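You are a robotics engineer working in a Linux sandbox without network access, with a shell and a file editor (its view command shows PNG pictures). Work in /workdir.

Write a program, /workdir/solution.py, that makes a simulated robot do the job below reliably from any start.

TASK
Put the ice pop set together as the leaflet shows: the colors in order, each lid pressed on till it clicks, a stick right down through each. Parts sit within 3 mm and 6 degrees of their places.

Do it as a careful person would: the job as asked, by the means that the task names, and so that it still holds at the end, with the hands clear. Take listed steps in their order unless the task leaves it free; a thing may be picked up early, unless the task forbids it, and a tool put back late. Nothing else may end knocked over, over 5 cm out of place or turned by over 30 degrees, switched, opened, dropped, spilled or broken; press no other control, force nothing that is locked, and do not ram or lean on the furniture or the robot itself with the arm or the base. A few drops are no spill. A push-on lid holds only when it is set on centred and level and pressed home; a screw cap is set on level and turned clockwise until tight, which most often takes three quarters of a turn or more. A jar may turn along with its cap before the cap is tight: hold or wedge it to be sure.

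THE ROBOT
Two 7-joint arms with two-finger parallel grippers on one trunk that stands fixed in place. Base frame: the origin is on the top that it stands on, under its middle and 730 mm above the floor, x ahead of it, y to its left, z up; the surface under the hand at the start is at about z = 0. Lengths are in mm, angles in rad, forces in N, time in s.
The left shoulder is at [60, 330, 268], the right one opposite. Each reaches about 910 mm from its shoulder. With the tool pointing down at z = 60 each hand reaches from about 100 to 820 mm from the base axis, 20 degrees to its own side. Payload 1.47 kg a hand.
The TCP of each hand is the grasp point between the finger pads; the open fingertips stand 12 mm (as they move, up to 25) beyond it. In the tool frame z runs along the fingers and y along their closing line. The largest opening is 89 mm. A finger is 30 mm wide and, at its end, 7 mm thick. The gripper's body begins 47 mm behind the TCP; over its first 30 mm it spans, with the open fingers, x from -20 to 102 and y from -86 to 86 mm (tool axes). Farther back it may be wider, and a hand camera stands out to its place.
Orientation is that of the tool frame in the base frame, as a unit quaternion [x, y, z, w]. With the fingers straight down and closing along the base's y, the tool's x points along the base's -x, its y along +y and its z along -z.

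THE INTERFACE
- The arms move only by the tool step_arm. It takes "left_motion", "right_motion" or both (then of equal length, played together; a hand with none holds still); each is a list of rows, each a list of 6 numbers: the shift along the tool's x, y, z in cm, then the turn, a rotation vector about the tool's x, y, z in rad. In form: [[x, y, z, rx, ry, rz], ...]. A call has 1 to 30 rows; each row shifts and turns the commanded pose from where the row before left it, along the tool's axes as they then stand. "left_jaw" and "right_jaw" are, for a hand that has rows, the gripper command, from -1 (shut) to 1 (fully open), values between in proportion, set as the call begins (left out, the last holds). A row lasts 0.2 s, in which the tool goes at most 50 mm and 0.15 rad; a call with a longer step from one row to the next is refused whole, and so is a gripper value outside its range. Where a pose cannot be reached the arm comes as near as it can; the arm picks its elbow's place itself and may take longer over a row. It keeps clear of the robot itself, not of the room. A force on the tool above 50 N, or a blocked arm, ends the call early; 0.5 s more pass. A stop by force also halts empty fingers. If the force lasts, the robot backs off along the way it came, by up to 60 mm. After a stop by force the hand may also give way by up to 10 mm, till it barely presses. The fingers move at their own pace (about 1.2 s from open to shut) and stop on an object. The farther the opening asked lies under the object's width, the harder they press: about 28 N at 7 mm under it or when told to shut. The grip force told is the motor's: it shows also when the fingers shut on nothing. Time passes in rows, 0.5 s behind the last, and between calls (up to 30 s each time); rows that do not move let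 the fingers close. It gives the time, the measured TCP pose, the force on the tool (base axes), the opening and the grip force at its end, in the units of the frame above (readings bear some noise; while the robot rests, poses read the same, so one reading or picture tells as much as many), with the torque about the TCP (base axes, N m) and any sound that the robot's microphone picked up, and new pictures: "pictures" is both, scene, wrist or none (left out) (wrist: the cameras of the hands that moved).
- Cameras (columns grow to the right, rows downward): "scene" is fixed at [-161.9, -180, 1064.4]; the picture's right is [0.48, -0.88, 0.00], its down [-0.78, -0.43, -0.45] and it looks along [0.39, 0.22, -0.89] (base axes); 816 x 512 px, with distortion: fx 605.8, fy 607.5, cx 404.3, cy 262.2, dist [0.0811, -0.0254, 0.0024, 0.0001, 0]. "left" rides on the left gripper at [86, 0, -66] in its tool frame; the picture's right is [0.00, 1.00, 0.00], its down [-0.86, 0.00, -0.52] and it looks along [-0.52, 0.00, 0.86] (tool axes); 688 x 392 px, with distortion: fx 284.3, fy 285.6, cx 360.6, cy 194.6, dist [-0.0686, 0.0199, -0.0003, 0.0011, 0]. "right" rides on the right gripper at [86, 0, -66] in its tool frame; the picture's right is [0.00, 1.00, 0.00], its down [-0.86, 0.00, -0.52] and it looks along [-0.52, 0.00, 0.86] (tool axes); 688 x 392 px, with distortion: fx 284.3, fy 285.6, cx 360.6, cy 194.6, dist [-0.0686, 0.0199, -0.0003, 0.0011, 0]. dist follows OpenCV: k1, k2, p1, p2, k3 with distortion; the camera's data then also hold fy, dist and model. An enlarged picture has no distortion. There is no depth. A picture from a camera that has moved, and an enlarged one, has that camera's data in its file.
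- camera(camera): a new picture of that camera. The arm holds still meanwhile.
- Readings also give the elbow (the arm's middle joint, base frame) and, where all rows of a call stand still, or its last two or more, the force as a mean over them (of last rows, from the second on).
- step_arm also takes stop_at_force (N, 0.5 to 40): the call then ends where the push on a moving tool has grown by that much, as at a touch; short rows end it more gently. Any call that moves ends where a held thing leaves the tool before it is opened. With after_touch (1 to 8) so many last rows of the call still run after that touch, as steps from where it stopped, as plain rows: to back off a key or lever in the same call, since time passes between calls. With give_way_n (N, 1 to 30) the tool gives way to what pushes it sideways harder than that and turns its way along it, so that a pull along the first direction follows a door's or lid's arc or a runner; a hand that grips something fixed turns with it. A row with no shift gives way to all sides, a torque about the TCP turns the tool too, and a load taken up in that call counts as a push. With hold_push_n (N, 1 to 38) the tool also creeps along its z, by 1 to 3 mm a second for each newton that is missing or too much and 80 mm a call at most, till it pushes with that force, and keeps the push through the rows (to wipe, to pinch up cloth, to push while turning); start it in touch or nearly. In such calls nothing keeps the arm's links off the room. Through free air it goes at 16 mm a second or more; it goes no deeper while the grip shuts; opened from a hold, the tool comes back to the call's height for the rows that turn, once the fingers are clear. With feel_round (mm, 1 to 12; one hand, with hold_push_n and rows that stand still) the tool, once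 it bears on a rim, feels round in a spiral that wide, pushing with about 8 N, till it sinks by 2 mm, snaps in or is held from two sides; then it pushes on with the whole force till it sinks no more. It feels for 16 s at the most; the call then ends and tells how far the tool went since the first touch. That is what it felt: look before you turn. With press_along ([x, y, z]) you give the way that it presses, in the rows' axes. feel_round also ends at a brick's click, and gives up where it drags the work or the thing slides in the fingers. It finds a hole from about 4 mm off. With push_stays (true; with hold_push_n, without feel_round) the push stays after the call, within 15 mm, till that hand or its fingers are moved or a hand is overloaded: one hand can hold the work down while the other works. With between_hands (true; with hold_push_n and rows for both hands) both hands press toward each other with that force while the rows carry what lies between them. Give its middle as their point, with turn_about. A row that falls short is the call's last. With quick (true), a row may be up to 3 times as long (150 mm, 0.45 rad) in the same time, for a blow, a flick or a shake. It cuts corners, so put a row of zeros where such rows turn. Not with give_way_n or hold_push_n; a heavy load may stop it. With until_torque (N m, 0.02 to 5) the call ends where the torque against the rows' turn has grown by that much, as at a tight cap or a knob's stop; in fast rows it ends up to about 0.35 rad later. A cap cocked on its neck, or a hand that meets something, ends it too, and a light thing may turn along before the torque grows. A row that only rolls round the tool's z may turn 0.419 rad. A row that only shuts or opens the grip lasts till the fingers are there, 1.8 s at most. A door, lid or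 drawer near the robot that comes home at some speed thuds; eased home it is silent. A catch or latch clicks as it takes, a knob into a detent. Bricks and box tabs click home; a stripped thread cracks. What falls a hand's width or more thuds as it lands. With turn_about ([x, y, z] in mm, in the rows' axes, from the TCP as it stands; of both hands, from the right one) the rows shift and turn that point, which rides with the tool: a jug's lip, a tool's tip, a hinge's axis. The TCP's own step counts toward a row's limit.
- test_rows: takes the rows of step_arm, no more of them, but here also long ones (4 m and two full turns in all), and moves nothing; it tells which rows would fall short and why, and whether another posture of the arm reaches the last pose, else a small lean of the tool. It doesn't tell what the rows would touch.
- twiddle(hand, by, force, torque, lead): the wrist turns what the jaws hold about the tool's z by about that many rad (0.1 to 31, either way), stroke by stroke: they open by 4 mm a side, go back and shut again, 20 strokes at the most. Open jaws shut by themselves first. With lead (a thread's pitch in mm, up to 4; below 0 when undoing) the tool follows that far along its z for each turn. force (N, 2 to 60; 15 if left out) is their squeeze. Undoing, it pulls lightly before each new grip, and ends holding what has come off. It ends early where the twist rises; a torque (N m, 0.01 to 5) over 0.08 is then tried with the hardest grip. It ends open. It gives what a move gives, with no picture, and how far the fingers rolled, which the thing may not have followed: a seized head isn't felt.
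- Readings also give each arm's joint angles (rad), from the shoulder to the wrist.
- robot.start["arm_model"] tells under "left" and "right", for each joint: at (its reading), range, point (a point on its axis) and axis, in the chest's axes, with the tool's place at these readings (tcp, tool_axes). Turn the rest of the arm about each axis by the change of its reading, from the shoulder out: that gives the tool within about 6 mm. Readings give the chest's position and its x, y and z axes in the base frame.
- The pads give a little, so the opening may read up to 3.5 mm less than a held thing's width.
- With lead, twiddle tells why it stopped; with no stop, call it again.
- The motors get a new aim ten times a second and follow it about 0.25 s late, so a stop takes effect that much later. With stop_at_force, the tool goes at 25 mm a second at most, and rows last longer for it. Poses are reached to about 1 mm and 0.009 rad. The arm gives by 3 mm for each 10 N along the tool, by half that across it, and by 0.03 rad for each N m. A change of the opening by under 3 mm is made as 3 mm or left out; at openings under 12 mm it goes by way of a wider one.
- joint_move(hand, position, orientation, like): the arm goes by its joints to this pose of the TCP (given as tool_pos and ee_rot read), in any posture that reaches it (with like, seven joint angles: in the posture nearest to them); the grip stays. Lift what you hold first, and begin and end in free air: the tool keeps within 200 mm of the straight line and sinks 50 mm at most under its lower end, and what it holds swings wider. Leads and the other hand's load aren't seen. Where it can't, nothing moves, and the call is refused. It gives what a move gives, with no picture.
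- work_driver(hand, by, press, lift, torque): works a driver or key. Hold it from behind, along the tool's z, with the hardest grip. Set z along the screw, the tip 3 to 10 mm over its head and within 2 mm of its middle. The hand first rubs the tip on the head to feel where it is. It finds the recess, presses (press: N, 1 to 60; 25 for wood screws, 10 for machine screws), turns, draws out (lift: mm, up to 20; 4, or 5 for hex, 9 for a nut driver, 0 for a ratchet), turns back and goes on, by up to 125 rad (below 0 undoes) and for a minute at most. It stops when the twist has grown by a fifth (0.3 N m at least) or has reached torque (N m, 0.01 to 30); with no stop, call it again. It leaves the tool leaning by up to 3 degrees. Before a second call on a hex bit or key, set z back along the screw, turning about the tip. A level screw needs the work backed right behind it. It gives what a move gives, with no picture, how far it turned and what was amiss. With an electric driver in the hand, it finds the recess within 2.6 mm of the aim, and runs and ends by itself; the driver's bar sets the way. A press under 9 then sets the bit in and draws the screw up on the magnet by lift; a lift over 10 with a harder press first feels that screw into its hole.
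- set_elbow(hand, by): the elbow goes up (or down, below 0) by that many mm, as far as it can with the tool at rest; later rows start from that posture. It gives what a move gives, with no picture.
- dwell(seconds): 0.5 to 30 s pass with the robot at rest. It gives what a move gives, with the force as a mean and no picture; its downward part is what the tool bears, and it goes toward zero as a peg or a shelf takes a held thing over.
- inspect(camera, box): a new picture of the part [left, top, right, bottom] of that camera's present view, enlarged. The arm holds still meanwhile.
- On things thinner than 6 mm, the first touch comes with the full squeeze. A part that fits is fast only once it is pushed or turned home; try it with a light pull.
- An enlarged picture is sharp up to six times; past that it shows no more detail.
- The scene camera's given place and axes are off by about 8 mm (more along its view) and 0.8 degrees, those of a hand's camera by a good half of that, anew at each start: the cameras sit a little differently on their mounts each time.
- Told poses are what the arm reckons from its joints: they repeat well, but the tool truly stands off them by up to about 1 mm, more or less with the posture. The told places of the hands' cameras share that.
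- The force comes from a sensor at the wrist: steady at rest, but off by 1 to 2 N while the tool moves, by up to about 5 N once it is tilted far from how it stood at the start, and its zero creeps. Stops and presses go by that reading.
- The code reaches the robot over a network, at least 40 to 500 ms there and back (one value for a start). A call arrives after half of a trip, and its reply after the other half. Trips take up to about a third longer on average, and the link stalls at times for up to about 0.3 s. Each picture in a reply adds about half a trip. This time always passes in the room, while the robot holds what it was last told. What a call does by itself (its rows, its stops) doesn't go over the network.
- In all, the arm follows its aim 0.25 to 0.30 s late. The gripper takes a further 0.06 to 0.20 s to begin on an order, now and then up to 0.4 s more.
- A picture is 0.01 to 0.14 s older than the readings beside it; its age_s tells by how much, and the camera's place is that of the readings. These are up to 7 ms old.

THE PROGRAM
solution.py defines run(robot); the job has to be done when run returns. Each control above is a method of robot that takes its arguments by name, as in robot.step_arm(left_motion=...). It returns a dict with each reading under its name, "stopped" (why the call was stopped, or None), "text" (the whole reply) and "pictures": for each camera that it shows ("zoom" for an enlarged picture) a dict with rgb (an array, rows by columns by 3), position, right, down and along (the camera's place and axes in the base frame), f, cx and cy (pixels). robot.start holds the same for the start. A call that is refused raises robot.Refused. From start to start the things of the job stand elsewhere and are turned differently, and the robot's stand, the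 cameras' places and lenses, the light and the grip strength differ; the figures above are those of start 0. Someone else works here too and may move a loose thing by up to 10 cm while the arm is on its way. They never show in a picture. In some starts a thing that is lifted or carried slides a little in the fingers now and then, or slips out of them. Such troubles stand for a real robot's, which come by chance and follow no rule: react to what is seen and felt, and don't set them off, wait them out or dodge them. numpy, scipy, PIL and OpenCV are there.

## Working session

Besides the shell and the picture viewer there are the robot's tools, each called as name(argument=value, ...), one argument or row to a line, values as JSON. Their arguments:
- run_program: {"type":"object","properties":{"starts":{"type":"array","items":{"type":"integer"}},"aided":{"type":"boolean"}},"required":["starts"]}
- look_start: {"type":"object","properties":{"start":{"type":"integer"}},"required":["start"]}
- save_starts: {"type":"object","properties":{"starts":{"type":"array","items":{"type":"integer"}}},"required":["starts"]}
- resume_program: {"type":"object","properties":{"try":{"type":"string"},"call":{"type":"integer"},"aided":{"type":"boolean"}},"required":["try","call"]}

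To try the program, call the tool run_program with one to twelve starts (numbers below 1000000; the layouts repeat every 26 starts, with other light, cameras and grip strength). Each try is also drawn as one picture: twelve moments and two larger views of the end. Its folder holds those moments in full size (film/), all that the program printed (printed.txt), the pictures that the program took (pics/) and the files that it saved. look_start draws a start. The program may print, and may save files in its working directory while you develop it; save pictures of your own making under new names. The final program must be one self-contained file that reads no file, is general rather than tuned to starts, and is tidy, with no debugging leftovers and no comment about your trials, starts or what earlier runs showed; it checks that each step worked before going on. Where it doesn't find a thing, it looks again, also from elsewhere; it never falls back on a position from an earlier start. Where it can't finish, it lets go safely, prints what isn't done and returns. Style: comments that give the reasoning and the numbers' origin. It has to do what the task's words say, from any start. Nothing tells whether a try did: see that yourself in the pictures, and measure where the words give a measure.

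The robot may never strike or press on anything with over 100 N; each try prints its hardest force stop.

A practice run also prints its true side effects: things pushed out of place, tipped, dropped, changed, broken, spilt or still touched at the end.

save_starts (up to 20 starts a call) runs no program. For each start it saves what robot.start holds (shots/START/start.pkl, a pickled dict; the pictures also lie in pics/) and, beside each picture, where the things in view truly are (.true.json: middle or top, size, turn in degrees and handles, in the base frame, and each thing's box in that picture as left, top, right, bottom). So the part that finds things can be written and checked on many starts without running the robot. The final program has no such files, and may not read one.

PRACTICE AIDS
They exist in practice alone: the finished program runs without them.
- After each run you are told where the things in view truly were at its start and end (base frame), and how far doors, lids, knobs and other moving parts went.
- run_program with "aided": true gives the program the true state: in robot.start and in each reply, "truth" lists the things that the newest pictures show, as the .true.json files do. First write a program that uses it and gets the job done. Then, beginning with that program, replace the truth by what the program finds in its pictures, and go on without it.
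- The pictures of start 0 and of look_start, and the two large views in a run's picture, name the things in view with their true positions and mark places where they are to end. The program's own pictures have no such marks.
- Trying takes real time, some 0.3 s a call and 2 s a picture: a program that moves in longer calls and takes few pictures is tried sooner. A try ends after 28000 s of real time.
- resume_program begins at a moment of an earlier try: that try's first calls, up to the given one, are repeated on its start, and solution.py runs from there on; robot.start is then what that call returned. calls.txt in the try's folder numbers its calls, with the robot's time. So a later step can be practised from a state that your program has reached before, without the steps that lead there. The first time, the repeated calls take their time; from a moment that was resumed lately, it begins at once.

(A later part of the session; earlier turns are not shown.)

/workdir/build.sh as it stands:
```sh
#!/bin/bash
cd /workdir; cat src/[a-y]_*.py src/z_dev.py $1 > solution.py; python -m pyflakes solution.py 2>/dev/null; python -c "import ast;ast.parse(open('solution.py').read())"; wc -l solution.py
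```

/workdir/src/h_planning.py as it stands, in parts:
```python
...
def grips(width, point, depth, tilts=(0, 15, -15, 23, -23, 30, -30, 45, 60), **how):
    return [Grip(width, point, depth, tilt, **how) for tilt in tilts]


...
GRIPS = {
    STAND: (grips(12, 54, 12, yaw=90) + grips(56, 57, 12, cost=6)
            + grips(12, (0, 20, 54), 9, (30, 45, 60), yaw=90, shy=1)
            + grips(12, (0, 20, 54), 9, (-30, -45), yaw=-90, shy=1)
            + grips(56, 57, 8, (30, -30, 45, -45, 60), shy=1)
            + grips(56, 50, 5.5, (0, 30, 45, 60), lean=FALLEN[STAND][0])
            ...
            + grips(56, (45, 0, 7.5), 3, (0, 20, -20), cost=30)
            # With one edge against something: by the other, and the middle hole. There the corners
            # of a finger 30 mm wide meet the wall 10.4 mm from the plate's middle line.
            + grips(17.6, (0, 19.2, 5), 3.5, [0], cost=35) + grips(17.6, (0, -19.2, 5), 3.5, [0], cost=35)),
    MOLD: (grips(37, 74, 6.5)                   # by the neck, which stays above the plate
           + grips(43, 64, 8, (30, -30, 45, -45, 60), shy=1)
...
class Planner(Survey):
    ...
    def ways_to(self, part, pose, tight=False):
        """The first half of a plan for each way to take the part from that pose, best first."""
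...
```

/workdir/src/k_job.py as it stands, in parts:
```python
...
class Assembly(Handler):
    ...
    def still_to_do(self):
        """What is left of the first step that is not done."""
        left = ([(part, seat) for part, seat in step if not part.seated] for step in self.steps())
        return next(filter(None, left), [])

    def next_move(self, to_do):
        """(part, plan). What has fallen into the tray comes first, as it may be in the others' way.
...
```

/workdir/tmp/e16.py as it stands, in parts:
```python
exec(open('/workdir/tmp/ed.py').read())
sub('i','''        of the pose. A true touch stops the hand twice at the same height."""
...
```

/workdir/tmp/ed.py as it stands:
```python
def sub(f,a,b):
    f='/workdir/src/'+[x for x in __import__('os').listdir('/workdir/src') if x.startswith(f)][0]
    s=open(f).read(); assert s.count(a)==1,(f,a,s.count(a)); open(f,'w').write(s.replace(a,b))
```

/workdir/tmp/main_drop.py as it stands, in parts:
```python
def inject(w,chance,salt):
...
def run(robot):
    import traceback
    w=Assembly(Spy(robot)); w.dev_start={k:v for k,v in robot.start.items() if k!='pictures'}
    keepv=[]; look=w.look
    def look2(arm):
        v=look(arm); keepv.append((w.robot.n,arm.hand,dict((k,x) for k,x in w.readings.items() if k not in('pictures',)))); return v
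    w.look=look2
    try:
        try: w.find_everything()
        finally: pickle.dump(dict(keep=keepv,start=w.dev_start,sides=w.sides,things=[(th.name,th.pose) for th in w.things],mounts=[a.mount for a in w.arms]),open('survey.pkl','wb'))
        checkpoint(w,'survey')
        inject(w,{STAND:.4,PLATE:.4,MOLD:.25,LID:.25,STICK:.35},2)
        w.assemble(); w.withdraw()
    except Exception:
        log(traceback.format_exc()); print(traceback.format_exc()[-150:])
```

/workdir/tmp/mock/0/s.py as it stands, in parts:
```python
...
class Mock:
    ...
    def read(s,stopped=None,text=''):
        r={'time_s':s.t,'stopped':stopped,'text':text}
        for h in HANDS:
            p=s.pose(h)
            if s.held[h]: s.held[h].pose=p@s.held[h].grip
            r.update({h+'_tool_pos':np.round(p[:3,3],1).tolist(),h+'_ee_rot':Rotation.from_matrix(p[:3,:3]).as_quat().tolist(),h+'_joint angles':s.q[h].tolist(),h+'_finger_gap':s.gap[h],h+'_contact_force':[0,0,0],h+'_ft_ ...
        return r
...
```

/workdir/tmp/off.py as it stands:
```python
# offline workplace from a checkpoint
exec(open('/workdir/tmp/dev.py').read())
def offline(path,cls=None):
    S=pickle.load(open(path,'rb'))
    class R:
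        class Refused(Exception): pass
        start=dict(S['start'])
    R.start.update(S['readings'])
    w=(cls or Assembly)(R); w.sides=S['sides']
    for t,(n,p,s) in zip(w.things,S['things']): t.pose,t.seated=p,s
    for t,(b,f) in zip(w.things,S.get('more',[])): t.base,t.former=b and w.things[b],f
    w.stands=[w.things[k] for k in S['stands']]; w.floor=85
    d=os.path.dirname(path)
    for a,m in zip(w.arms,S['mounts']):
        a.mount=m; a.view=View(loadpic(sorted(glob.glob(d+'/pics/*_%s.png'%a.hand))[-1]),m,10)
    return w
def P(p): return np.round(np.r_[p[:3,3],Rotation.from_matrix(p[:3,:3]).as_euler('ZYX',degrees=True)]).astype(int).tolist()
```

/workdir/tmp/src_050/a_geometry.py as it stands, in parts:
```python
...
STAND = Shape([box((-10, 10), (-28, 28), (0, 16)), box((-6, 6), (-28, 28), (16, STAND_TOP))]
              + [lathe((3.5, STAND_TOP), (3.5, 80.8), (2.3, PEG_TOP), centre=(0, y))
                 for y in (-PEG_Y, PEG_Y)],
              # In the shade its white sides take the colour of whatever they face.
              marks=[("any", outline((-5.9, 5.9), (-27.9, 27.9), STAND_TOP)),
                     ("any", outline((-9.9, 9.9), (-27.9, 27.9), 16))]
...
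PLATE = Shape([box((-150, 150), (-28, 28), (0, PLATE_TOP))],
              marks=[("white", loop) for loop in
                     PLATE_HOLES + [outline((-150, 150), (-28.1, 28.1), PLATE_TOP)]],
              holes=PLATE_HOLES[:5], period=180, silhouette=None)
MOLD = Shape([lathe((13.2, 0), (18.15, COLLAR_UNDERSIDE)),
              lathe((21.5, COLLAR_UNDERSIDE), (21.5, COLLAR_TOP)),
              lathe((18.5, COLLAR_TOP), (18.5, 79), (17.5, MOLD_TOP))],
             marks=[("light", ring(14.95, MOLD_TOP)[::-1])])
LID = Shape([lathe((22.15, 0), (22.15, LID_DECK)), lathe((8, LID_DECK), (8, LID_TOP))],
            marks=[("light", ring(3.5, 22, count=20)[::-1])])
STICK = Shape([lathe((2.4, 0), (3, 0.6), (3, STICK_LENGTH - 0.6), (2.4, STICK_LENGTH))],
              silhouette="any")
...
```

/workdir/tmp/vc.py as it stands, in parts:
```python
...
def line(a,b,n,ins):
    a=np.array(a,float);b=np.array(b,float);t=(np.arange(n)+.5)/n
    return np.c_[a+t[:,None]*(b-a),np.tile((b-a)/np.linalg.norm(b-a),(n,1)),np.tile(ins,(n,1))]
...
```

View /workdir/tmp/a.png

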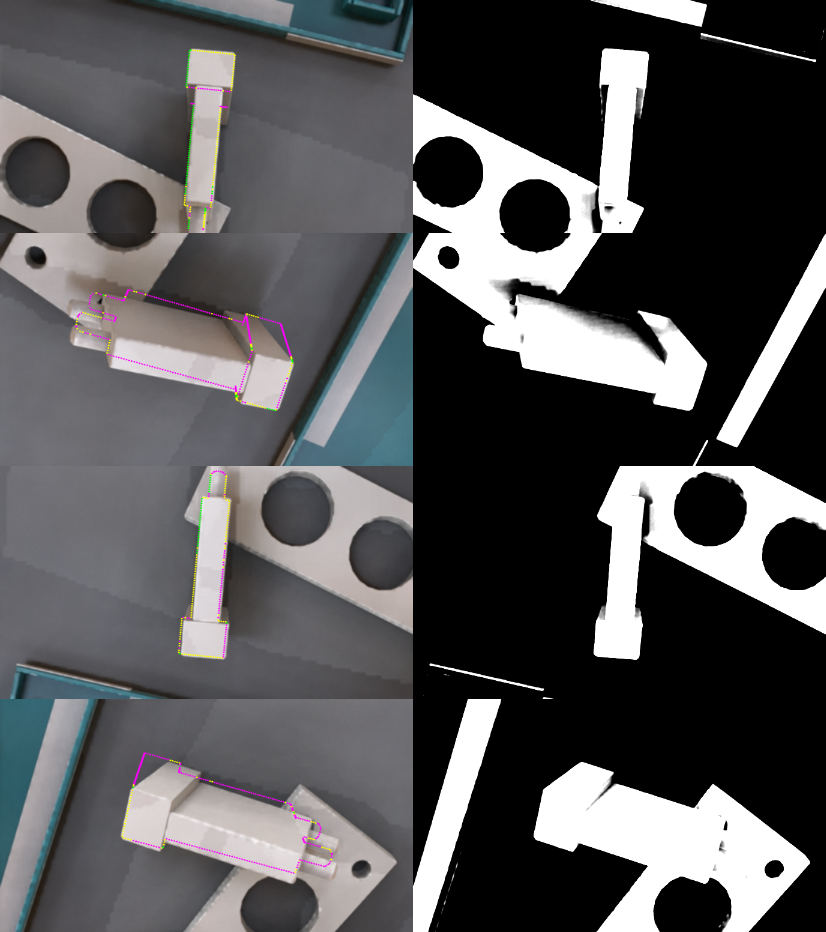

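```bash
cd /workdir; python - <<'EOF'
s=open('/workdir/tmp/main_drop.py').read()
s=s.replace("inject(w,{STAND:.4,PLATE:.4,MOLD:.25,LID:.25,STICK:.35},2)","""inject(w,{STAND:.5,PLATE:.6,MOLD:0,LID:0,STICK:0},3)
        for g in GRIPS[PLATE]:
            if g.width<20: g.cost=-30
        steps=w.steps; w.steps=lambda: itertools.islice(steps(),2); w.centre_molds=lambda: None""")
open('/workdir/tmp/main_plate.py','w').write(s)
EOF
./build.sh tmp/main_plate.py
```

```text
2567 solution.py
```

run_program(
  starts=[95,92,43,60,71,84],
)

```text
start 95: the program ran to its end; ended at 678 s after 381 calls; force stops 0; side effects: none; picture: runs/052_start95/film.png
truly, at the start (base frame, mm): drip tray middle [303.0, -24.0, 9.0], turned -86.0 degrees; end stand middle [147.0, 405.0, 41.0], turned -105.0 degrees; end stand middle [472.0, 229.0, 41.0], turned -130.0 degrees; rack plate middle [464.0, -19.0, 5.0], turned -85.0 degrees; red pop mold middle [344.0, 420.0, 40.0], turned -61.0 degrees; wooden stick middle [492.0, -218.0, 73.0], turned -112.0 degrees; orange pop mold middle [186.0, -18.0, 40.0], turned -51.0 degrees; wooden stick middle [478.0, -251.0, 73.0], turned -112.0 degrees; yellow pop mold middle [269.0, 192.0, 40.0], turned 109.0 degrees; wooden stick middle [465.0, -285.0, 73.0], turned -112.0 degrees; green pop mold middle [258.0, 342.0, 40.0], turned 104.0 degrees; wooden stick middle [451.0, -318.0, 73.0], turned -112.0 degrees; purple pop mold middle [165.0, 179.0, 40.0], turned 78.0 degrees; wooden stick middle [438.0, -351.0, 73.0], turned -112.0 degrees; red mold lid middle [303.0, -309.0, 12.0], turned -86.0 degrees; yellow mold lid middle [200.0, -287.0, 12.0], turned -81.0 degrees
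truly, at the end (base frame, mm): drip tray middle [301.0, -24.0, 9.0], turned -86.0 degrees; end stand middle [291.0, 114.0, 45.0], turned -86.0 degrees; end stand middle [311.0, -161.0, 45.0], turned 94.0 degrees; rack plate middle [384.0, -103.0, 5.0], turned -86.0 degrees; red pop mold middle [344.0, 420.0, 40.0], turned -61.0 degrees; wooden stick middle [492.0, -218.0, 73.0], turned -112.0 degrees; orange pop mold middle [186.0, -18.0, 40.0], turned -51.0 degrees; wooden stick middle [478.0, -251.0, 73.0], turned -112.0 degrees; yellow pop mold middle [269.0, 192.0, 40.0], turned 109.0 degrees; wooden stick middle [465.0, -285.0, 73.0], turned -112.0 degrees; green pop mold middle [258.0, 342.0, 40.0], turned 104.0 degrees; wooden stick middle [451.0, -318.0, 73.0], turned -112.0 degrees; purple pop mold middle [165.0, 179.0, 40.0], turned 78.0 degrees; wooden stick middle [438.0, -351.0, 73.0], turned -112.0 degrees; red mold lid middle [303.0, -309.0, 12.0], turned -86.0 degrees; orange mold lid middle [152.0, -446.0, 12.0], turned 144.0 degrees
ne 2396, in assemble
    raise Trouble(f"the {part.name} would not go into its place")
<run_path>.Trouble: the rack plate would not go into its place

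start 92: the program ran to its end; ended at 761 s after 442 calls; force stops 0; side effects: none; picture: runs/052_start92/film.png
truly, at the start (base frame, mm): drip tray middle [303.0, 174.0, 9.0], turned 97.0 degrees; end stand middle [316.0, 400.0, 41.0], turned -141.0 degrees; end stand middle [97.0, 444.0, 41.0], turned 177.0 degrees; rack plate middle [445.0, 130.0, 5.0], turned -96.0 degrees; red pop mold middle [240.0, 544.0, 40.0], turned 123.0 degrees; wooden stick middle [449.0, -71.0, 73.0], turned -99.0 degrees; orange pop mold middle [97.0, 563.0, 40.0], turned 152.0 degrees; wooden stick middle [443.0, -106.0, 73.0], turned -99.0 degrees; yellow pop mold middle [511.0, 418.0, 40.0], turned 121.0 degrees; wooden stick middle [437.0, -142.0, 73.0], turned -99.0 degrees; green pop mold middle [395.0, 586.0, 40.0], turned -123.0 degrees; wooden stick middle [432.0, -177.0, 73.0], turned -99.0 degrees; purple pop mold middle [433.0, 508.0, 40.0], turned -136.0 degrees; wooden stick middle [426.0, -213.0, 73.0], turned -99.0 degrees; red mold lid middle [342.0, -118.0, 12.0], turned -93.0 degrees; orange mold lid middle [115.0, -131.0, 12.0], turned -169.0 degrees
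truly, at the end (base frame, mm): 
ne 2396, in assemble
    raise Trouble(f"the {part.name} would not go into its place")
<run_path>.Trouble: the rack plate would not go into its place

start 43: the program ran to its end; ended at 568 s after 289 calls; force stops 0; side effects: none; picture: runs/052_start43/film.png
truly, at the start (base frame, mm): drip tray middle [303.0, -24.0, 9.0], turned -86.0 degrees; end stand middle [147.0, 405.0, 41.0], turned -105.0 degrees; end stand middle [472.0, 229.0, 41.0], turned -130.0 degrees; rack plate middle [464.0, -19.0, 5.0], turned -85.0 degrees; red pop mold middle [344.0, 420.0, 40.0], turned -61.0 degrees; wooden stick middle [492.0, -218.0, 73.0], turned -112.0 degrees; orange pop mold middle [186.0, -18.0, 40.0], turned -51.0 degrees; wooden stick middle [478.0, -251.0, 73.0], turned -112.0 degrees; yellow pop mold middle [269.0, 192.0, 40.0], turned 109.0 degrees; wooden stick middle [465.0, -285.0, 73.0], turned -112.0 degrees; green pop mold middle [258.0, 342.0, 40.0], turned 104.0 degrees; wooden stick middle [451.0, -318.0, 73.0], turned -112.0 degrees; purple pop mold middle [165.0, 179.0, 40.0], turned 78.0 degrees; wooden stick middle [438.0, -351.0, 73.0], turned -112.0 degrees; red mold lid middle [303.0, -309.0, 12.0], turned -86.0 degrees; orange mold lid middle [152.0, -446.0, 12.0], turned 144.0 degrees
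truly, at the end (base frame, mm): drip tray middle [303.0, -25.0, 9.0], turned -85.0 degrees; end stand middle [207.0, 341.0, 28.0], turned 39.0 degrees; end stand middle [314.0, -163.0, 45.0], turned 94.0 degrees; rack plate middle [464.0, -19.0, 5.0], turned -85.0 degrees; red pop mold middle [344.0, 420.0, 40.0], turned -61.0 degrees; wooden stick middle [492.0, -218.0, 73.0], turned -112.0 degrees; orange pop mold middle [186.0, -18.0, 40.0], turned -51.0 degrees; wooden stick middle [478.0, -251.0, 73.0], turned -112.0 degrees; yellow pop mold middle [169.0, 91.0, 40.0], turned 109.0 degrees; wooden stick middle [465.0, -285.0, 73.0], turned -112.0 degrees; green pop mold middle [409.0, 238.0, 18.0], turned -18.0 degrees; wooden stick middle [451.0, -318.0, 73.0], turned -112.0 degrees; purple pop mold middle [165.0, 179.0, 40.0], turned 78.0 degrees; wooden stick middle [438.0, -351.0, 73.0], turned -112.0 degrees; red mold lid middle [303.0, -309.0, 12.0], turned -86.0 degrees; yellow mold lid middle [200.0, -287.0, 12.0], turned -81.0 degrees
360, in next_move
    raise Blocked(f"no hand can take the {parts[0].name} to its place")
<run_path>.Blocked: no hand can take the stand to its place

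start 60: the program ran to its end; ended at 640 s after 361 calls; force stops 0; side effects: none; picture: runs/052_start60/film.png
truly, at the start (base frame, mm): drip tray middle [318.0, -136.0, 9.0], turned -90.0 degrees; end stand middle [204.0, -154.0, 41.0], turned 1.0 degrees; rack plate middle [421.0, -168.0, 5.0], turned -89.0 degrees; red pop mold middle [339.0, 191.0, 40.0], turned 159.0 degrees; wooden stick middle [505.0, -376.0, 73.0], turned -115.0 degrees; orange pop mold middle [432.0, 216.0, 40.0], turned -44.0 degrees; wooden stick middle [490.0, -409.0, 73.0], turned -115.0 degrees; yellow pop mold middle [96.0, 198.0, 40.0], turned -39.0 degrees; wooden stick middle [475.0, -441.0, 73.0], turned -115.0 degrees; green pop mold middle [507.0, 213.0, 40.0], turned 12.0 degrees; wooden stick middle [460.0, -474.0, 73.0], turned -115.0 degrees; wooden stick middle [445.0, -507.0, 73.0], turned -115.0 degrees; red mold lid middle [336.0, -353.0, 12.0], turned -82.0 degrees; orange mold lid middle [146.0, -450.0, 12.0], turned 81.0 degrees; yellow mold lid middle [258.0, -484.0, 12.0], turned 22.0 degrees; green mold lid middle [129.0, -258.0, 12.0], turned 161.0 degrees
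truly, at the end (base frame, mm): drip tray middle [313.0, -134.0, 9.0], turned -92.0 degrees; end stand middle [310.0, -272.0, 45.0], turned 88.0 degrees; end stand middle [317.0, 4.0, 45.0], turned -92.0 degrees; rack plate middle [388.0, -240.0, 5.0], turned -92.0 degrees; red pop mold middle [339.0, 191.0, 40.0], turned 159.0 degrees; wooden stick middle [505.0, -376.0, 73.0], turned -115.0 degrees; orange pop mold middle [432.0, 216.0, 40.0], turned -44.0 degrees; wooden stick middle [490.0, -409.0, 73.0], turned -115.0 degrees; yellow pop mold middle [96.0, 198.0, 40.0], turned -39.0 degrees; wooden stick middle [475.0, -441.0, 73.0], turned -115.0 degrees; green pop mold middle [507.0, 213.0, 40.0], turned 12.0 degrees; wooden stick middle [460.0, -474.0, 73.0], turned -115.0 degrees; wooden stick middle [445.0, -507.0, 73.0], turned -115.0 degrees; red mold lid middle [335.0, -353.0, 12.0], turned -81.0 degrees; orange mold lid middle [146.0, -450.0, 12.0], turned 81.0 degrees; yellow mold lid middle [258.0, -484.0, 12.0], turned 22.0 degrees
ne 2396, in assemble
    raise Trouble(f"the {part.name} would not go into its place")
<run_path>.Trouble: the rack plate would not go into its place

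start 71: the program ran to its end; ended at 707 s after 383 calls; force stops 0; side effects: none; picture: runs/052_start71/film.png
truly, at the start (base frame, mm): drip tray middle [313.0, -119.0, 9.0], turned -92.0 degrees; end stand middle [449.0, 87.0, 41.0], turned 45.0 degrees; end stand middle [502.0, -147.0, 41.0], turned -7.0 degrees; rack plate middle [434.0, -123.0, 5.0], turned -87.0 degrees; red pop mold middle [224.0, 125.0, 40.0], turned 109.0 degrees; wooden stick middle [509.0, -329.0, 73.0], turned -88.0 degrees; orange pop mold middle [432.0, 248.0, 40.0], turned 96.0 degrees; wooden stick middle [510.0, -365.0, 73.0], turned -88.0 degrees; yellow pop mold middle [301.0, 348.0, 40.0], turned -179.0 degrees; wooden stick middle [512.0, -401.0, 73.0], turned -88.0 degrees; green pop mold middle [148.0, -102.0, 40.0], turned -12.0 degrees; wooden stick middle [513.0, -437.0, 73.0], turned -88.0 degrees; purple pop mold middle [150.0, 211.0, 40.0], turned 168.0 degrees; wooden stick middle [514.0, -473.0, 73.0], turned -88.0 degrees; red mold lid middle [410.0, -404.0, 12.0], turned -67.0 degrees; orange mold lid middle [208.0, -561.0, 12.0], turned -130.0 degrees
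truly, at the end (base frame, mm): drip tray middle [313.0, -119.0, 9.0], turned -92.0 degrees; end stand middle [319.0, 19.0, 45.0], turned -92.0 degrees; end stand middle [307.0, -257.0, 45.0], turned -92.0 degrees; rack plate middle [313.0, -119.0, 77.0], turned -93.0 degrees; red pop mold middle [224.0, 125.0, 40.0], turned 109.0 degrees; wooden stick middle [509.0, -329.0, 73.0], turned -88.0 degrees; orange pop mold middle [432.0, 248.0, 40.0], turned 96.0 degrees; wooden stick middle [510.0, -365.0, 73.0], turned -88.0 degrees; yellow pop mold middle [301.0, 348.0, 40.0], turned -179.0 degrees; wooden stick middle [512.0, -401.0, 73.0], turned -88.0 degrees; green pop mold middle [148.0, -102.0, 40.0], turned -12.0 degrees; wooden stick middle [513.0, -437.0, 73.0], turned -88.0 degrees; purple pop mold middle [150.0, 211.0, 40.0], turned 168.0 degrees; wooden stick middle [514.0, -473.0, 73.0], turned -88.0 degrees; red mold lid middle [410.0, -404.0, 12.0], turned -67.0 degrees; orange mold lid middle [208.0, -561.0, 12.0], turned -130.0 degrees

start 84: the program ran to its end; ended at 557 s after 274 calls; force stops 0; side effects: none; picture: runs/052_start84/film.png
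truly, at the start (base frame, mm): drip tray middle [244.0, -138.0, 9.0], turned -50.0 degrees; end stand middle [-118.0, 86.0, 41.0], turned 8.0 degrees; end stand middle [54.0, -137.0, 41.0], turned 163.0 degrees; rack plate middle [358.0, -60.0, 5.0], turned -34.0 degrees; red pop mold middle [212.0, 104.0, 40.0], turned -100.0 degrees; wooden stick middle [506.0, -227.0, 73.0], turned -28.0 degrees; orange pop mold middle [223.0, -337.0, 40.0], turned 158.0 degrees; wooden stick middle [538.0, -245.0, 73.0], turned -28.0 degrees; yellow pop mold middle [89.0, 74.0, 40.0], turned 80.0 degrees; wooden stick middle [570.0, -262.0, 73.0], turned -28.0 degrees; green pop mold middle [128.0, -240.0, 40.0], turned -59.0 degrees; wooden stick middle [601.0, -279.0, 73.0], turned -28.0 degrees; purple pop mold middle [92.0, 196.0, 40.0], turned 8.0 degrees; wooden stick middle [633.0, -296.0, 73.0], turned -28.0 degrees; red mold lid middle [469.0, -372.0, 12.0], turned -43.0 degrees; orange mold lid middle [317.0, -541.0, 12.0], turned 121.0 degrees
truly, at the end (base frame, mm): drip tray middle [244.0, -138.0, 9.0], turned -50.0 degrees; end stand middle [-222.0, 403.0, 8.0], turned -141.0 degrees; end stand middle [54.0, -137.0, 41.0], turned 163.0 degrees; rack plate middle [358.0, -60.0, 5.0], turned -34.0 degrees; red pop mold middle [212.0, 104.0, 40.0], turned -100.0 degrees; wooden stick middle [506.0, -227.0, 73.0], turned -28.0 degrees; orange pop mold middle [223.0, -337.0, 40.0], turned 158.0 degrees; wooden stick middle [538.0, -245.0, 73.0], turned -28.0 degrees; yellow pop mold middle [89.0, 74.0, 40.0], turned 80.0 degrees; wooden stick middle [570.0, -262.0, 73.0], turned -28.0 degrees; green pop mold middle [128.0, -240.0, 40.0], turned -59.0 degrees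; wooden stick middle [601.0, -279.0, 73.0], turned -28.0 degrees; purple pop mold middle [92.0, 196.0, 40.0], turned 8.0 degrees; wooden stick middle [633.0, -296.0, 73.0], turned -28.0 degrees; red mold lid middle [469.0, -372.0, 12.0], turned -43.0 degrees; orange mold lid middle [317.0, -541.0, 12.0], turned 121.0 degrees
^^^^^^^^^^^^^^^
  File "solution.py", line 1493, in search
    raise Trouble("not found: " + ", ".join(missing))
<run_path>.Trouble: not found: stand
```

```bash
cd /workdir; python tmp/sm.py 052 | cut -c1-700; grep -n -B6 -A1 "TROUBLE" runs/052_start95/log.txt | cut -c1-190 | sed -n '1,70p'
```

```text
052_start43:  cal:plate 4 0.94 cal:plate 4 0.95 survey#64 a<30! [#81 INJECT 257 260 155] [#83 stand DROP] a< [#127 INJECT 312 -159 141] [#129 stand DROP] a< gM>15~ [#203 green mold missing] gM<15~ yM>~
  END #289 <run_path>.Blocked: no hand can take the stand to its place
  low: id stand 0.35/0.62
   t 567.6 cpu 130
052_start60:  cal:plate 4 0.96 cal:plate 4 0.95 survey#63 a> a< rP> [#141 fingers did not shut on rack plate as they should] rP< [#159 fingers did not shut on rack plate as they should] rP> [#178 fingers did not shut on rack plate as they should] rP< [#196 fingers did not shut on rack plate as they should] rP< [#209 fingers did not shut on rack plate as they should] rP> [#228 fingers did not shut on rack plate as they should] rP< [#243 rack plate missing] rP> [#285 fingers did not shut on rack plate as they should] rP< [#303 fingers did not shut on rack plate as they should] rP> [#322 fingers did not shut on rack plate as they should] rP< [#340 fingers did not shut on rack plate as they shou
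  END #361 <run_path>.Trouble: the rack plate would not go into its place
  low: id orange lid 0.49/0.38; #243 rack plate 0.33
   t 639.6 cpu 90
052_start71:  cal:plate 4 0.97 cal:plate 4 0.97 survey#65 a> a< [#116 INJECT 304 -255 141] [#118 stand DROP] a>45~ a>45~ a>-15 rP< [#238 fingers did not shut on rack plate as they should] rP< [#251 fingers did not shut on rack plate as they should] rP> [#269 fingers did not shut on rack plate as they should] rP> [#282 fingers did not shut on rack plate as they should] rP< [#299 fingers did not shut on rack plate as they should] rP< [#312 fingers did not shut on rack plate as they should] rP> [#330 fingers did not shut on rack plate as they should] rP> [#343 fingers did not shut on rack plate as they should] rP<-20
   t 698.8 cpu 102
052_start84:  cal:plate 4 0.99 cal:plate 4 0.99 survey#71 a<15 [#89 INJECT -44 68 461] [#91 stand DROP] a<23!?!?!?!?!? [#200 stand missing]
  END #274 <run_path>.Missing: the stand is not where it was
  END #274 <run_path>.Trouble: not found: stand
  low: id stand 0.46/0.67; id stand 0.48/0.63; id stand 0.33/0.22; #179 stand 0.38; #179 stand 0.28; #200 stand 0.32; #200 stand 0.28
   t 381.9 cpu 105
052_start92:  cal:plate 4 0.95 cal:plate 4 0.96 survey#64 a< a<-45~? [#100 left hand cannot get down to stand] a<-30~ [#118 INJECT 316 490 274] [#120 stand DROP] a<30~ a<45~ a<-15 rP> [#232 fingers did not shut on rack plate as they should] rP> [#245 fingers did not shut on rack plate as they should] rP< [#263 fingers did not shut on rack plate as they should] rP> [#281 fingers did not shut on rack plate as they should] rP> [#294 fingers did not shut on rack plate as they should] rP< [#313 fingers did not shut on rack plate as they should] rP< [#326 fingers did not shut on rack plate as they should] rP< [#340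 fingers did not shut on rack plate as they should] rP>-20 [#362 INJECT 364 109 126]
  END #442 <run_path>.Trouble: the rack plate would not go into its place
  low: id orange mold 0.44/0.41; id orange mold 0.44/0.46; id stand 0.34/0.42
   t 760.6 cpu 132
052_start95:  cal:plate 4 0.98 cal:plate 4 0.92 survey#86 a<30! a< rP> [#164 fingers did not shut on rack plate as they should] rP> [#178 fingers did not shut on rack plate as they should] rP< [#197 fingers did not shut on rack plate as they should] rP< [#210 fingers did not shut on rack plate as they should] rP> [#228 fingers did not shut on rack plate as they should] rP> [#241 fingers did not shut on rack plate as they should] rP< [#260 fingers did not shut on rack plate as they should] rP< [#273 fingers did not shut on rack plate as they should] rP<-20 [#294 INJECT 329 -110 128] [#296 rack plate DROP] rP< [#343 fingers did not shut on rack plate as they should] rP> [#361 fingers did not s
  END #381 <run_path>.Trouble: the rack plate would not go into its place
  low: id rack plate 0.49/0.17; id stand 0.36/0.68
   t 677.9 cpu 108
255-   #161 inspect right [119, 54, 688, 377]
256-measure rack plate share 0.99 pose [463.5, -18.5, 0.5, 94.6, 0.0, 0.0] change [0.2, -0.1, 0.5, 0.0, 0.0, 0.0]
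257-      fit picture 18
258-   #162 t=330.2 step_ r [443.7, -19.4, 26.7] F [-0.5, -0.1, -0.2] gap 33.9 q [0.65, 0.41, 0.03, 2.14, -0.02, 0.59, -0.96] {'stop_at_force': 5.0}  
259-   #163 t=331.9 step_ r [443.6, -19.4, 26.9] F [-0.9, -0.2, 0.5] gap 9.8 q [0.65, 0.41, 0.03, 2.15, -0.02, 0.59, -0.96] {'right_jaw': -1.0}  
260-   #164 t=333.6 step_ r [443.6, -19.4, 26.9] F [-0.3, -0.3, -0.2] gap 33.9 q [0.65, 0.41, 0.03, 2.15, -0.02, 0.59, -0.96] {'right_jaw': -0.2432432432432432}  
261:TROUBLE the fingers did not shut on the rack plate as they should
262-   #165 t=334.7 step_ r [443.6, -19.4, 26.9] F [-0.5, -0.1, -0.3] gap 33.9 q [0.65, 0.41, 0.03, 2.15, -0.02, 0.59, -0.96] {'right_jaw': -0.2364864864864865}  
--
276-   #175 inspect right [25, 52, 596, 377]
277-measure rack plate share 0.96 pose [467.1, -18.3, 0.1, 94.6, 0.0, 0.0] change [-0.1, 0.0, 0.1, -0.1, 0.0, -0.0]
278-      fit picture 20
279-   #176 t=347.7 step_ r [486.6, -16.5, 25.9] F [-0.6, -0.3, -0.2] gap 33.9 q [0.63, 0.5, 0.0, 2.0, -0.0, 0.64, -1.02] {'stop_at_force': 5.0}  
280-   #177 t=349.6 step_ r [486.5, -16.3, 26.4] F [-0.8, -0.3, 0.3] gap 9.8 q [0.63, 0.5, 0.0, 2.0, -0.0, 0.64, -1.02] {'right_jaw': -1.0}  
281-   #178 t=351.4 step_ r [486.4, -16.4, 26.3] F [-0.5, -0.1, -0.4] gap 33.9 q [0.63, 0.5, 0.0, 2.0, -0.0, 0.64, -1.02] {'right_jaw': -0.2432432432432432}  
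282:TROUBLE the fingers did not shut on the rack plate as they should
283-   #179 t=352.5 step_ r [486.4, -16.4, 26.3] F [-0.4, -0.2, -0.3] gap 33.9 q [0.63, 0.5, 0.0, 2.0, -0.0, 0.64, -1.02] {'right_jaw': -0.2364864864864865}  
--
302-   #194 inspect left [16, 43, 568, 357]
303-measure rack plate share 0.94 pose [463.4, -17.7, 0.3, 94.6, 0.0, 0.0] change [0.0, 0.2, 0.3, -0.0, -0.0, 0.0]
304-      fit picture 22
305-   #195 t=379.8 step_ l [444.7, -18.6, 26.4] F [-0.5, 0.0, 0.3] gap 33.9 q [0.7, 0.47, 0.04, 2.04, -0.03, 0.63, -0.74] {'stop_at_force': 5.0}  
306-   #196 t=381.6 step_ l [444.7, -18.5, 26.2] F [-0.6, 0.1, 0.5] gap 9.8 q [0.7, 0.47, 0.04, 2.04, -0.03, 0.63, -0.74] {'left_jaw': -1.0}  
307-   #197 t=383.3 step_ l [444.7, -18.5, 26.2] F [-0.3, 0.2, 0.0] gap 33.9 q [0.7, 0.47, 0.04, 2.04, -0.03, 0.63, -0.74] {'left_jaw': -0.2432432432432432}  
308:TROUBLE the fingers did not shut on the rack plate as they should
309-   #198 t=384.4 step_ l [444.7, -18.5, 26.2] F [-0.4, -0.3, 0.0] gap 33.9 q [0.7, 0.47, 0.04, 2.04, -0.03, 0.63, -0.74] {'left_jaw': -0.2364864864864865}  
--
322-   #207 inspect left [118, 41, 672, 356]
323-measure rack plate share 0.96 pose [468.6, -17.3, 0.1, 94.5, 0.0, 0.0] change [-0.0, 0.2, 0.1, -0.0, -0.0, -0.0]
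324-      fit picture 24
325-   #208 t=396.2 step_ l [487.7, -16.5, 26.5] F [-0.5, 0.0, 0.0] gap 33.9 q [0.64, 0.55, 0.05, 1.91, -0.04, 0.68, -0.78] {'stop_at_force': 5.0}  
326-   #209 t=398.1 step_ l [487.7, -16.3, 26.5] F [-0.3, 0.3, 0.3] gap 9.8 q [0.64, 0.55, 0.04, 1.91, -0.04, 0.68, -0.78] {'left_jaw': -1.0}  
327-   #210 t=399.9 step_ l [487.7, -16.3, 26.4] F [-0.5, 0.4, -0.1] gap 33.9 q [0.64, 0.55, 0.04, 1.91, -0.04, 0.68, -0.78] {'left_jaw': -0.2432432432432432}  
328:TROUBLE the fingers did not shut on the rack plate as they should
329-   #211 t=401.0 step_ l [487.7, -16.3, 26.4] F [-0.4, 0.2, -0.5] gap 33.9 q [0.64, 0.55, 0.04, 1.91, -0.04, 0.68, -0.78] {'left_jaw': -0.2364864864864865}  
--
347-   #225 inspect right [117, 54, 688, 378]
348-measure rack plate share 0.96 pose [464.5, -18.8, 0.4, 94.9, -0.0, 0.0] change [-0.1, 0.3, 0.4, 0.0, -0.0, -0.0]
349-      fit picture 26
350-   #226 t=422.9 step_ r [483.1, -17.3, 26.5] F [-0.5, -0.3, -0.1] gap 33.9 q [0.63, 0.48, 0.0, 2.02, -0.01, 0.63, 2.13] {'stop_at_force': 5.0}  
351-   #227 t=424.8 step_ r [483.2, -17.3, 26.7] F [-0.1, -0.5, 0.1] gap 9.8 q [0.63, 0.48, 0.0, 2.02, -0.01, 0.63, 2.13] {'right_jaw': -1.0}  
352-   #228 t=426.3 step_ r [483.2, -17.3, 26.7] F [-0.5, -0.5, -0.1] gap 33.9 q [0.63, 0.48, 0.0, 2.02, -0.01, 0.63, 2.13] {'right_jaw': -0.2432432432432432}  
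353:TROUBLE the fingers did not shut on the rack plate as they should
354-   #229 t=427.4 step_ r [483.2, -17.3, 26.7] F [-0.5, -0.5, -0.1] gap 33.9 q [0.63, 0.48, 0.0, 2.02, -0.01, 0.63, 2.13] {'right_jaw': -0.2364864864864865}  
--
367-   #238 inspect right [26, 52, 597, 377]
368-measure rack plate share 0.95 pose [459.8, -19.1, 0.2, 94.4, -0.0, 0.0] change [-0.3, 0.3, 0.2, -0.1, -0.0, 0.0]
369-      fit picture 28
370-   #239 t=439.0 step_ r [441.0, -20.4, 26.0] F [-0.5, -0.5, 0.0] gap 33.9 q [0.67, 0.4, 0.01, 2.17, -0.01, 0.57, 2.19] {'stop_at_force': 5.0}  
371-   #240 t=440.9 step_ r [440.8, -20.5, 26.0] F [-0.9, -0.6, 0.5] gap 9.8 q [0.67, 0.4, 0.01, 2.17, -0.01, 0.57, 2.19] {'right_jaw': -1.0}  
372-   #241 t=442.4 step_ r [440.8, -20.5, 26.0] F [-0.4, -0.3, 0.1] gap 33.9 q [0.67, 0.4, 0.01, 2.17, -0.01, 0.57, 2.19] {'right_jaw': -0.2432432432432432}  
373:TROUBLE the fingers did not shut on the rack plate as they should
374-   #242 t=443.6 step_ r [440.9, -20.5, 26.0] F [-0.3, -0.3, 0.0] gap 33.9 q [0.67, 0.4, 0.01, 2.17, -0.01, 0.57, 2.19] {'right_jaw': -0.2364864864864865}  
--
393-   #257 inspect left [17, 44, 568, 358]
394-measure rack plate share 0.94 pose [464.8, -19.0, -0.0, 94.4, -0.0, 0.0] change [-0.3, 0.2, -0.0, 0.0, -0.0, 0.0]
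395-      fit picture 30
396-   #258 t=470.5 step_ l [484.2, -17.8, 26.1] F [-0.3, 0.0, -0.3] gap 33.9 q [0.69, 0.55, -0.0, 1.91, 0.0, 0.69, 2.34] {'stop_at_force': 5.0}  
397-   #259 t=472.4 step_ l [484.4, -17.8, 26.4] F [-0.1, 0.1, 0.0] gap 9.8 q [0.69, 0.55, -0.0, 1.91, 0.0, 0.69, 2.34] {'left_jaw': -1.0}  
398-   #260 t=474.2 step_ l [484.4, -17.8, 26.4] F [-0.3, -0.1, -0.3] gap 33.9 q [0.69, 0.55, -0.0, 1.91, 0.0, 0.69, 2.34] {'left_jaw': -0.2432432432432432}  
399:TROUBLE the fingers did not shut on the rack plate as they should
400-   #261 t=475.3 step_ l [484.4, -17.8, 26.3] F [-0.4, 0.0, -0.2] gap 33.9 q [0.69, 0.55, -0.0, 1.91, 0.0, 0.69, 2.34] {'left_jaw': -0.2364864864864865}  
--
413-   #270 inspect left [121, 44, 671, 357]
414-measure rack plate share 0.99 pose [461.7, -19.3, 0.2, 94.6, -0.0, 0.0] change [-0.5, 0.1, 0.2, 0.0, -0.0, -0.0]
415-      fit picture 32
416-   #271 t=486.8 step_ l [443.1, -21.1, 26.3] F [-0.5, 0.1, -0.1] gap 33.9 q [0.73, 0.47, 0.01, 2.04, 0.0, 0.63, 2.38] {'stop_at_force': 5.0}  
417-   #272 t=488.8 step_ l [442.7, -21.2, 26.1] F [-1.3, 0.0, 0.9] gap 9.8 q [0.74, 0.48, 0.0, 2.04, -0.0, 0.64, 2.39] {'left_jaw': -1.0}  
418-   #273 t=490.5 step_ l [442.6, -21.1, 26.1] F [-0.7, 0.0, -0.2] gap 33.9 q [0.74, 0.48, 0.0, 2.04, -0.0, 0.64, 2.39] {'left_jaw': -0.2432432432432432}  
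419:TROUBLE the fingers did not shut on the rack plate as they should
```

```bash
cd /workdir; cat > tmp/e1.py <<'EOF'
exec(open('/workdir/tmp/ed.py').read())
sub('h', '''            # With one edge against something: by the other, and the middle hole. There the corners
            # of a finger 30 mm wide meet the wall 10.4 mm from the plate's middle line.
            + grips(17.6, (0, 19.2, 5), 3.5, [0], cost=35) + grips(17.6, (0, -19.2, 5), 3.5, [0], cost=35)),
''', '''            # With one edge against something: by the wall between the other and the middle hole.
            + grips(9.8, (0, 23.1, 5), 3.5, [0], cost=35) + grips(9.8, (0, -23.1, 5), 3.5, [0], cost=35)),
''')
EOF
python tmp/e1.py; ls runs/052_start43/*.pkl; cat > tmp/t71.py <<'EOF'
exec(open('/workdir/tmp/off.py').read())
w=offline(sorted(glob.glob('/workdir/runs/052_start43/cp_*.pkl'))[-1]); t=time.time()
part=[s for s in w.stands if not s.seated][0]; print(P(part.pose))
def show():
    ways=w.ways_to(part,part.pose,True); print('%.0fs'%(time.time()-t),[(round(p.cost),p.arm.hand[0],p.grip.width,p.grip.tilt,p.grip.slant,P(p.pick)) for p in ways][:12])
    try:
        pt,p=w.next_move(w.still_to_do()); print(pt.name,round(p.cost),p.arm.hand,p.grip.width,P(p.pick),P(p.place),bool(p.seat.supports))
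    except Trouble as e: print(e)
show()
GRIPS[STAND]+=grips(12,(0,-14,50),12,(0,-30,30,45,60),yaw=180,lean=90,spin=-90)+grips(12,(0,-14,50),12,(30,-30),lean=90,spin=-90)
show()
EOF
python tmp/t71.py; grep -n "PLAN\|TROUBLE\|identify stand" runs/052_start84/log.txt | cut -c1-200
```

```text
runs/052_start43/cp_064.pkl
runs/052_start43/cp_107.pkl
runs/052_start43/cp_158.pkl
runs/052_start43/cp_188.pkl
runs/052_start43/cp_239.pkl
runs/052_start43/cp_261.pkl
runs/052_start43/cp_289.pkl
runs/052_start43/survey.pkl
[233, 310, 28, 39, 0, -90]
1s []
no hand can take the stand to its place
2s [(10, 'l', 12, 45, 0.0, [206, 344, 58, 128, -45, -180]), (10, 'r', 12, 60, 0.0, [209, 341, 56, 128, -60, -179]), (17, 'l', 12, -30, 0.0, [204, 347, 59, -51, 30, 180]), (17, 'l', 12, 30, 0.0, [204, 347, 59, 129, -30, -180])]
no hand can take the stand to its place
60:identify stand 0.53 0.62 [53.1, -138.6, 0.0, 162.0, 0.0, -0.0]
62:identify stand 0.46 0.67 [-120.2, 85.6, -0.0, -171.1, -0.0, -0.0]
119:identify stand 0.58 0.67 [53.8, -139.6, -0.0, 162.6, -0.0, 0.0]
121:identify stand 0.48 0.63 [-119.4, 84.5, -0.0, 8.6, 0.0, 0.0]
123:PLAN stand left tilt 15 width 12 cost 22.74  [-119.2, 83.4, 70.0, -81.4, -15.0, 180.0] [155.2, -33.5, 74.0, 39.8, -15.0, -180.0]
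147:TROUBLE INJECT -44 68 461
150:TROUBLE the stand slipped out of the hand
203:identify stand 0.33 0.22 [64.4, 14.5, 72.6, -177.7, 0.4, -43.3]
215:PLAN stand left tilt 23 width 12 cost 19.44  [66.0, -33.5, 124.7, -87.6, 20.3, -179.6] [155.0, -33.7, 74.8, -140.2, -23.0, 180.0]
256:TROUBLE the stand is not where it was
```

```bash
cd /workdir; sed -i 's/STAND:.5,PLATE:.6/STAND:0,PLATE:.6/' tmp/main_plate.py; ./build.sh tmp/main_plate.py
```

```text
2566 solution.py
```

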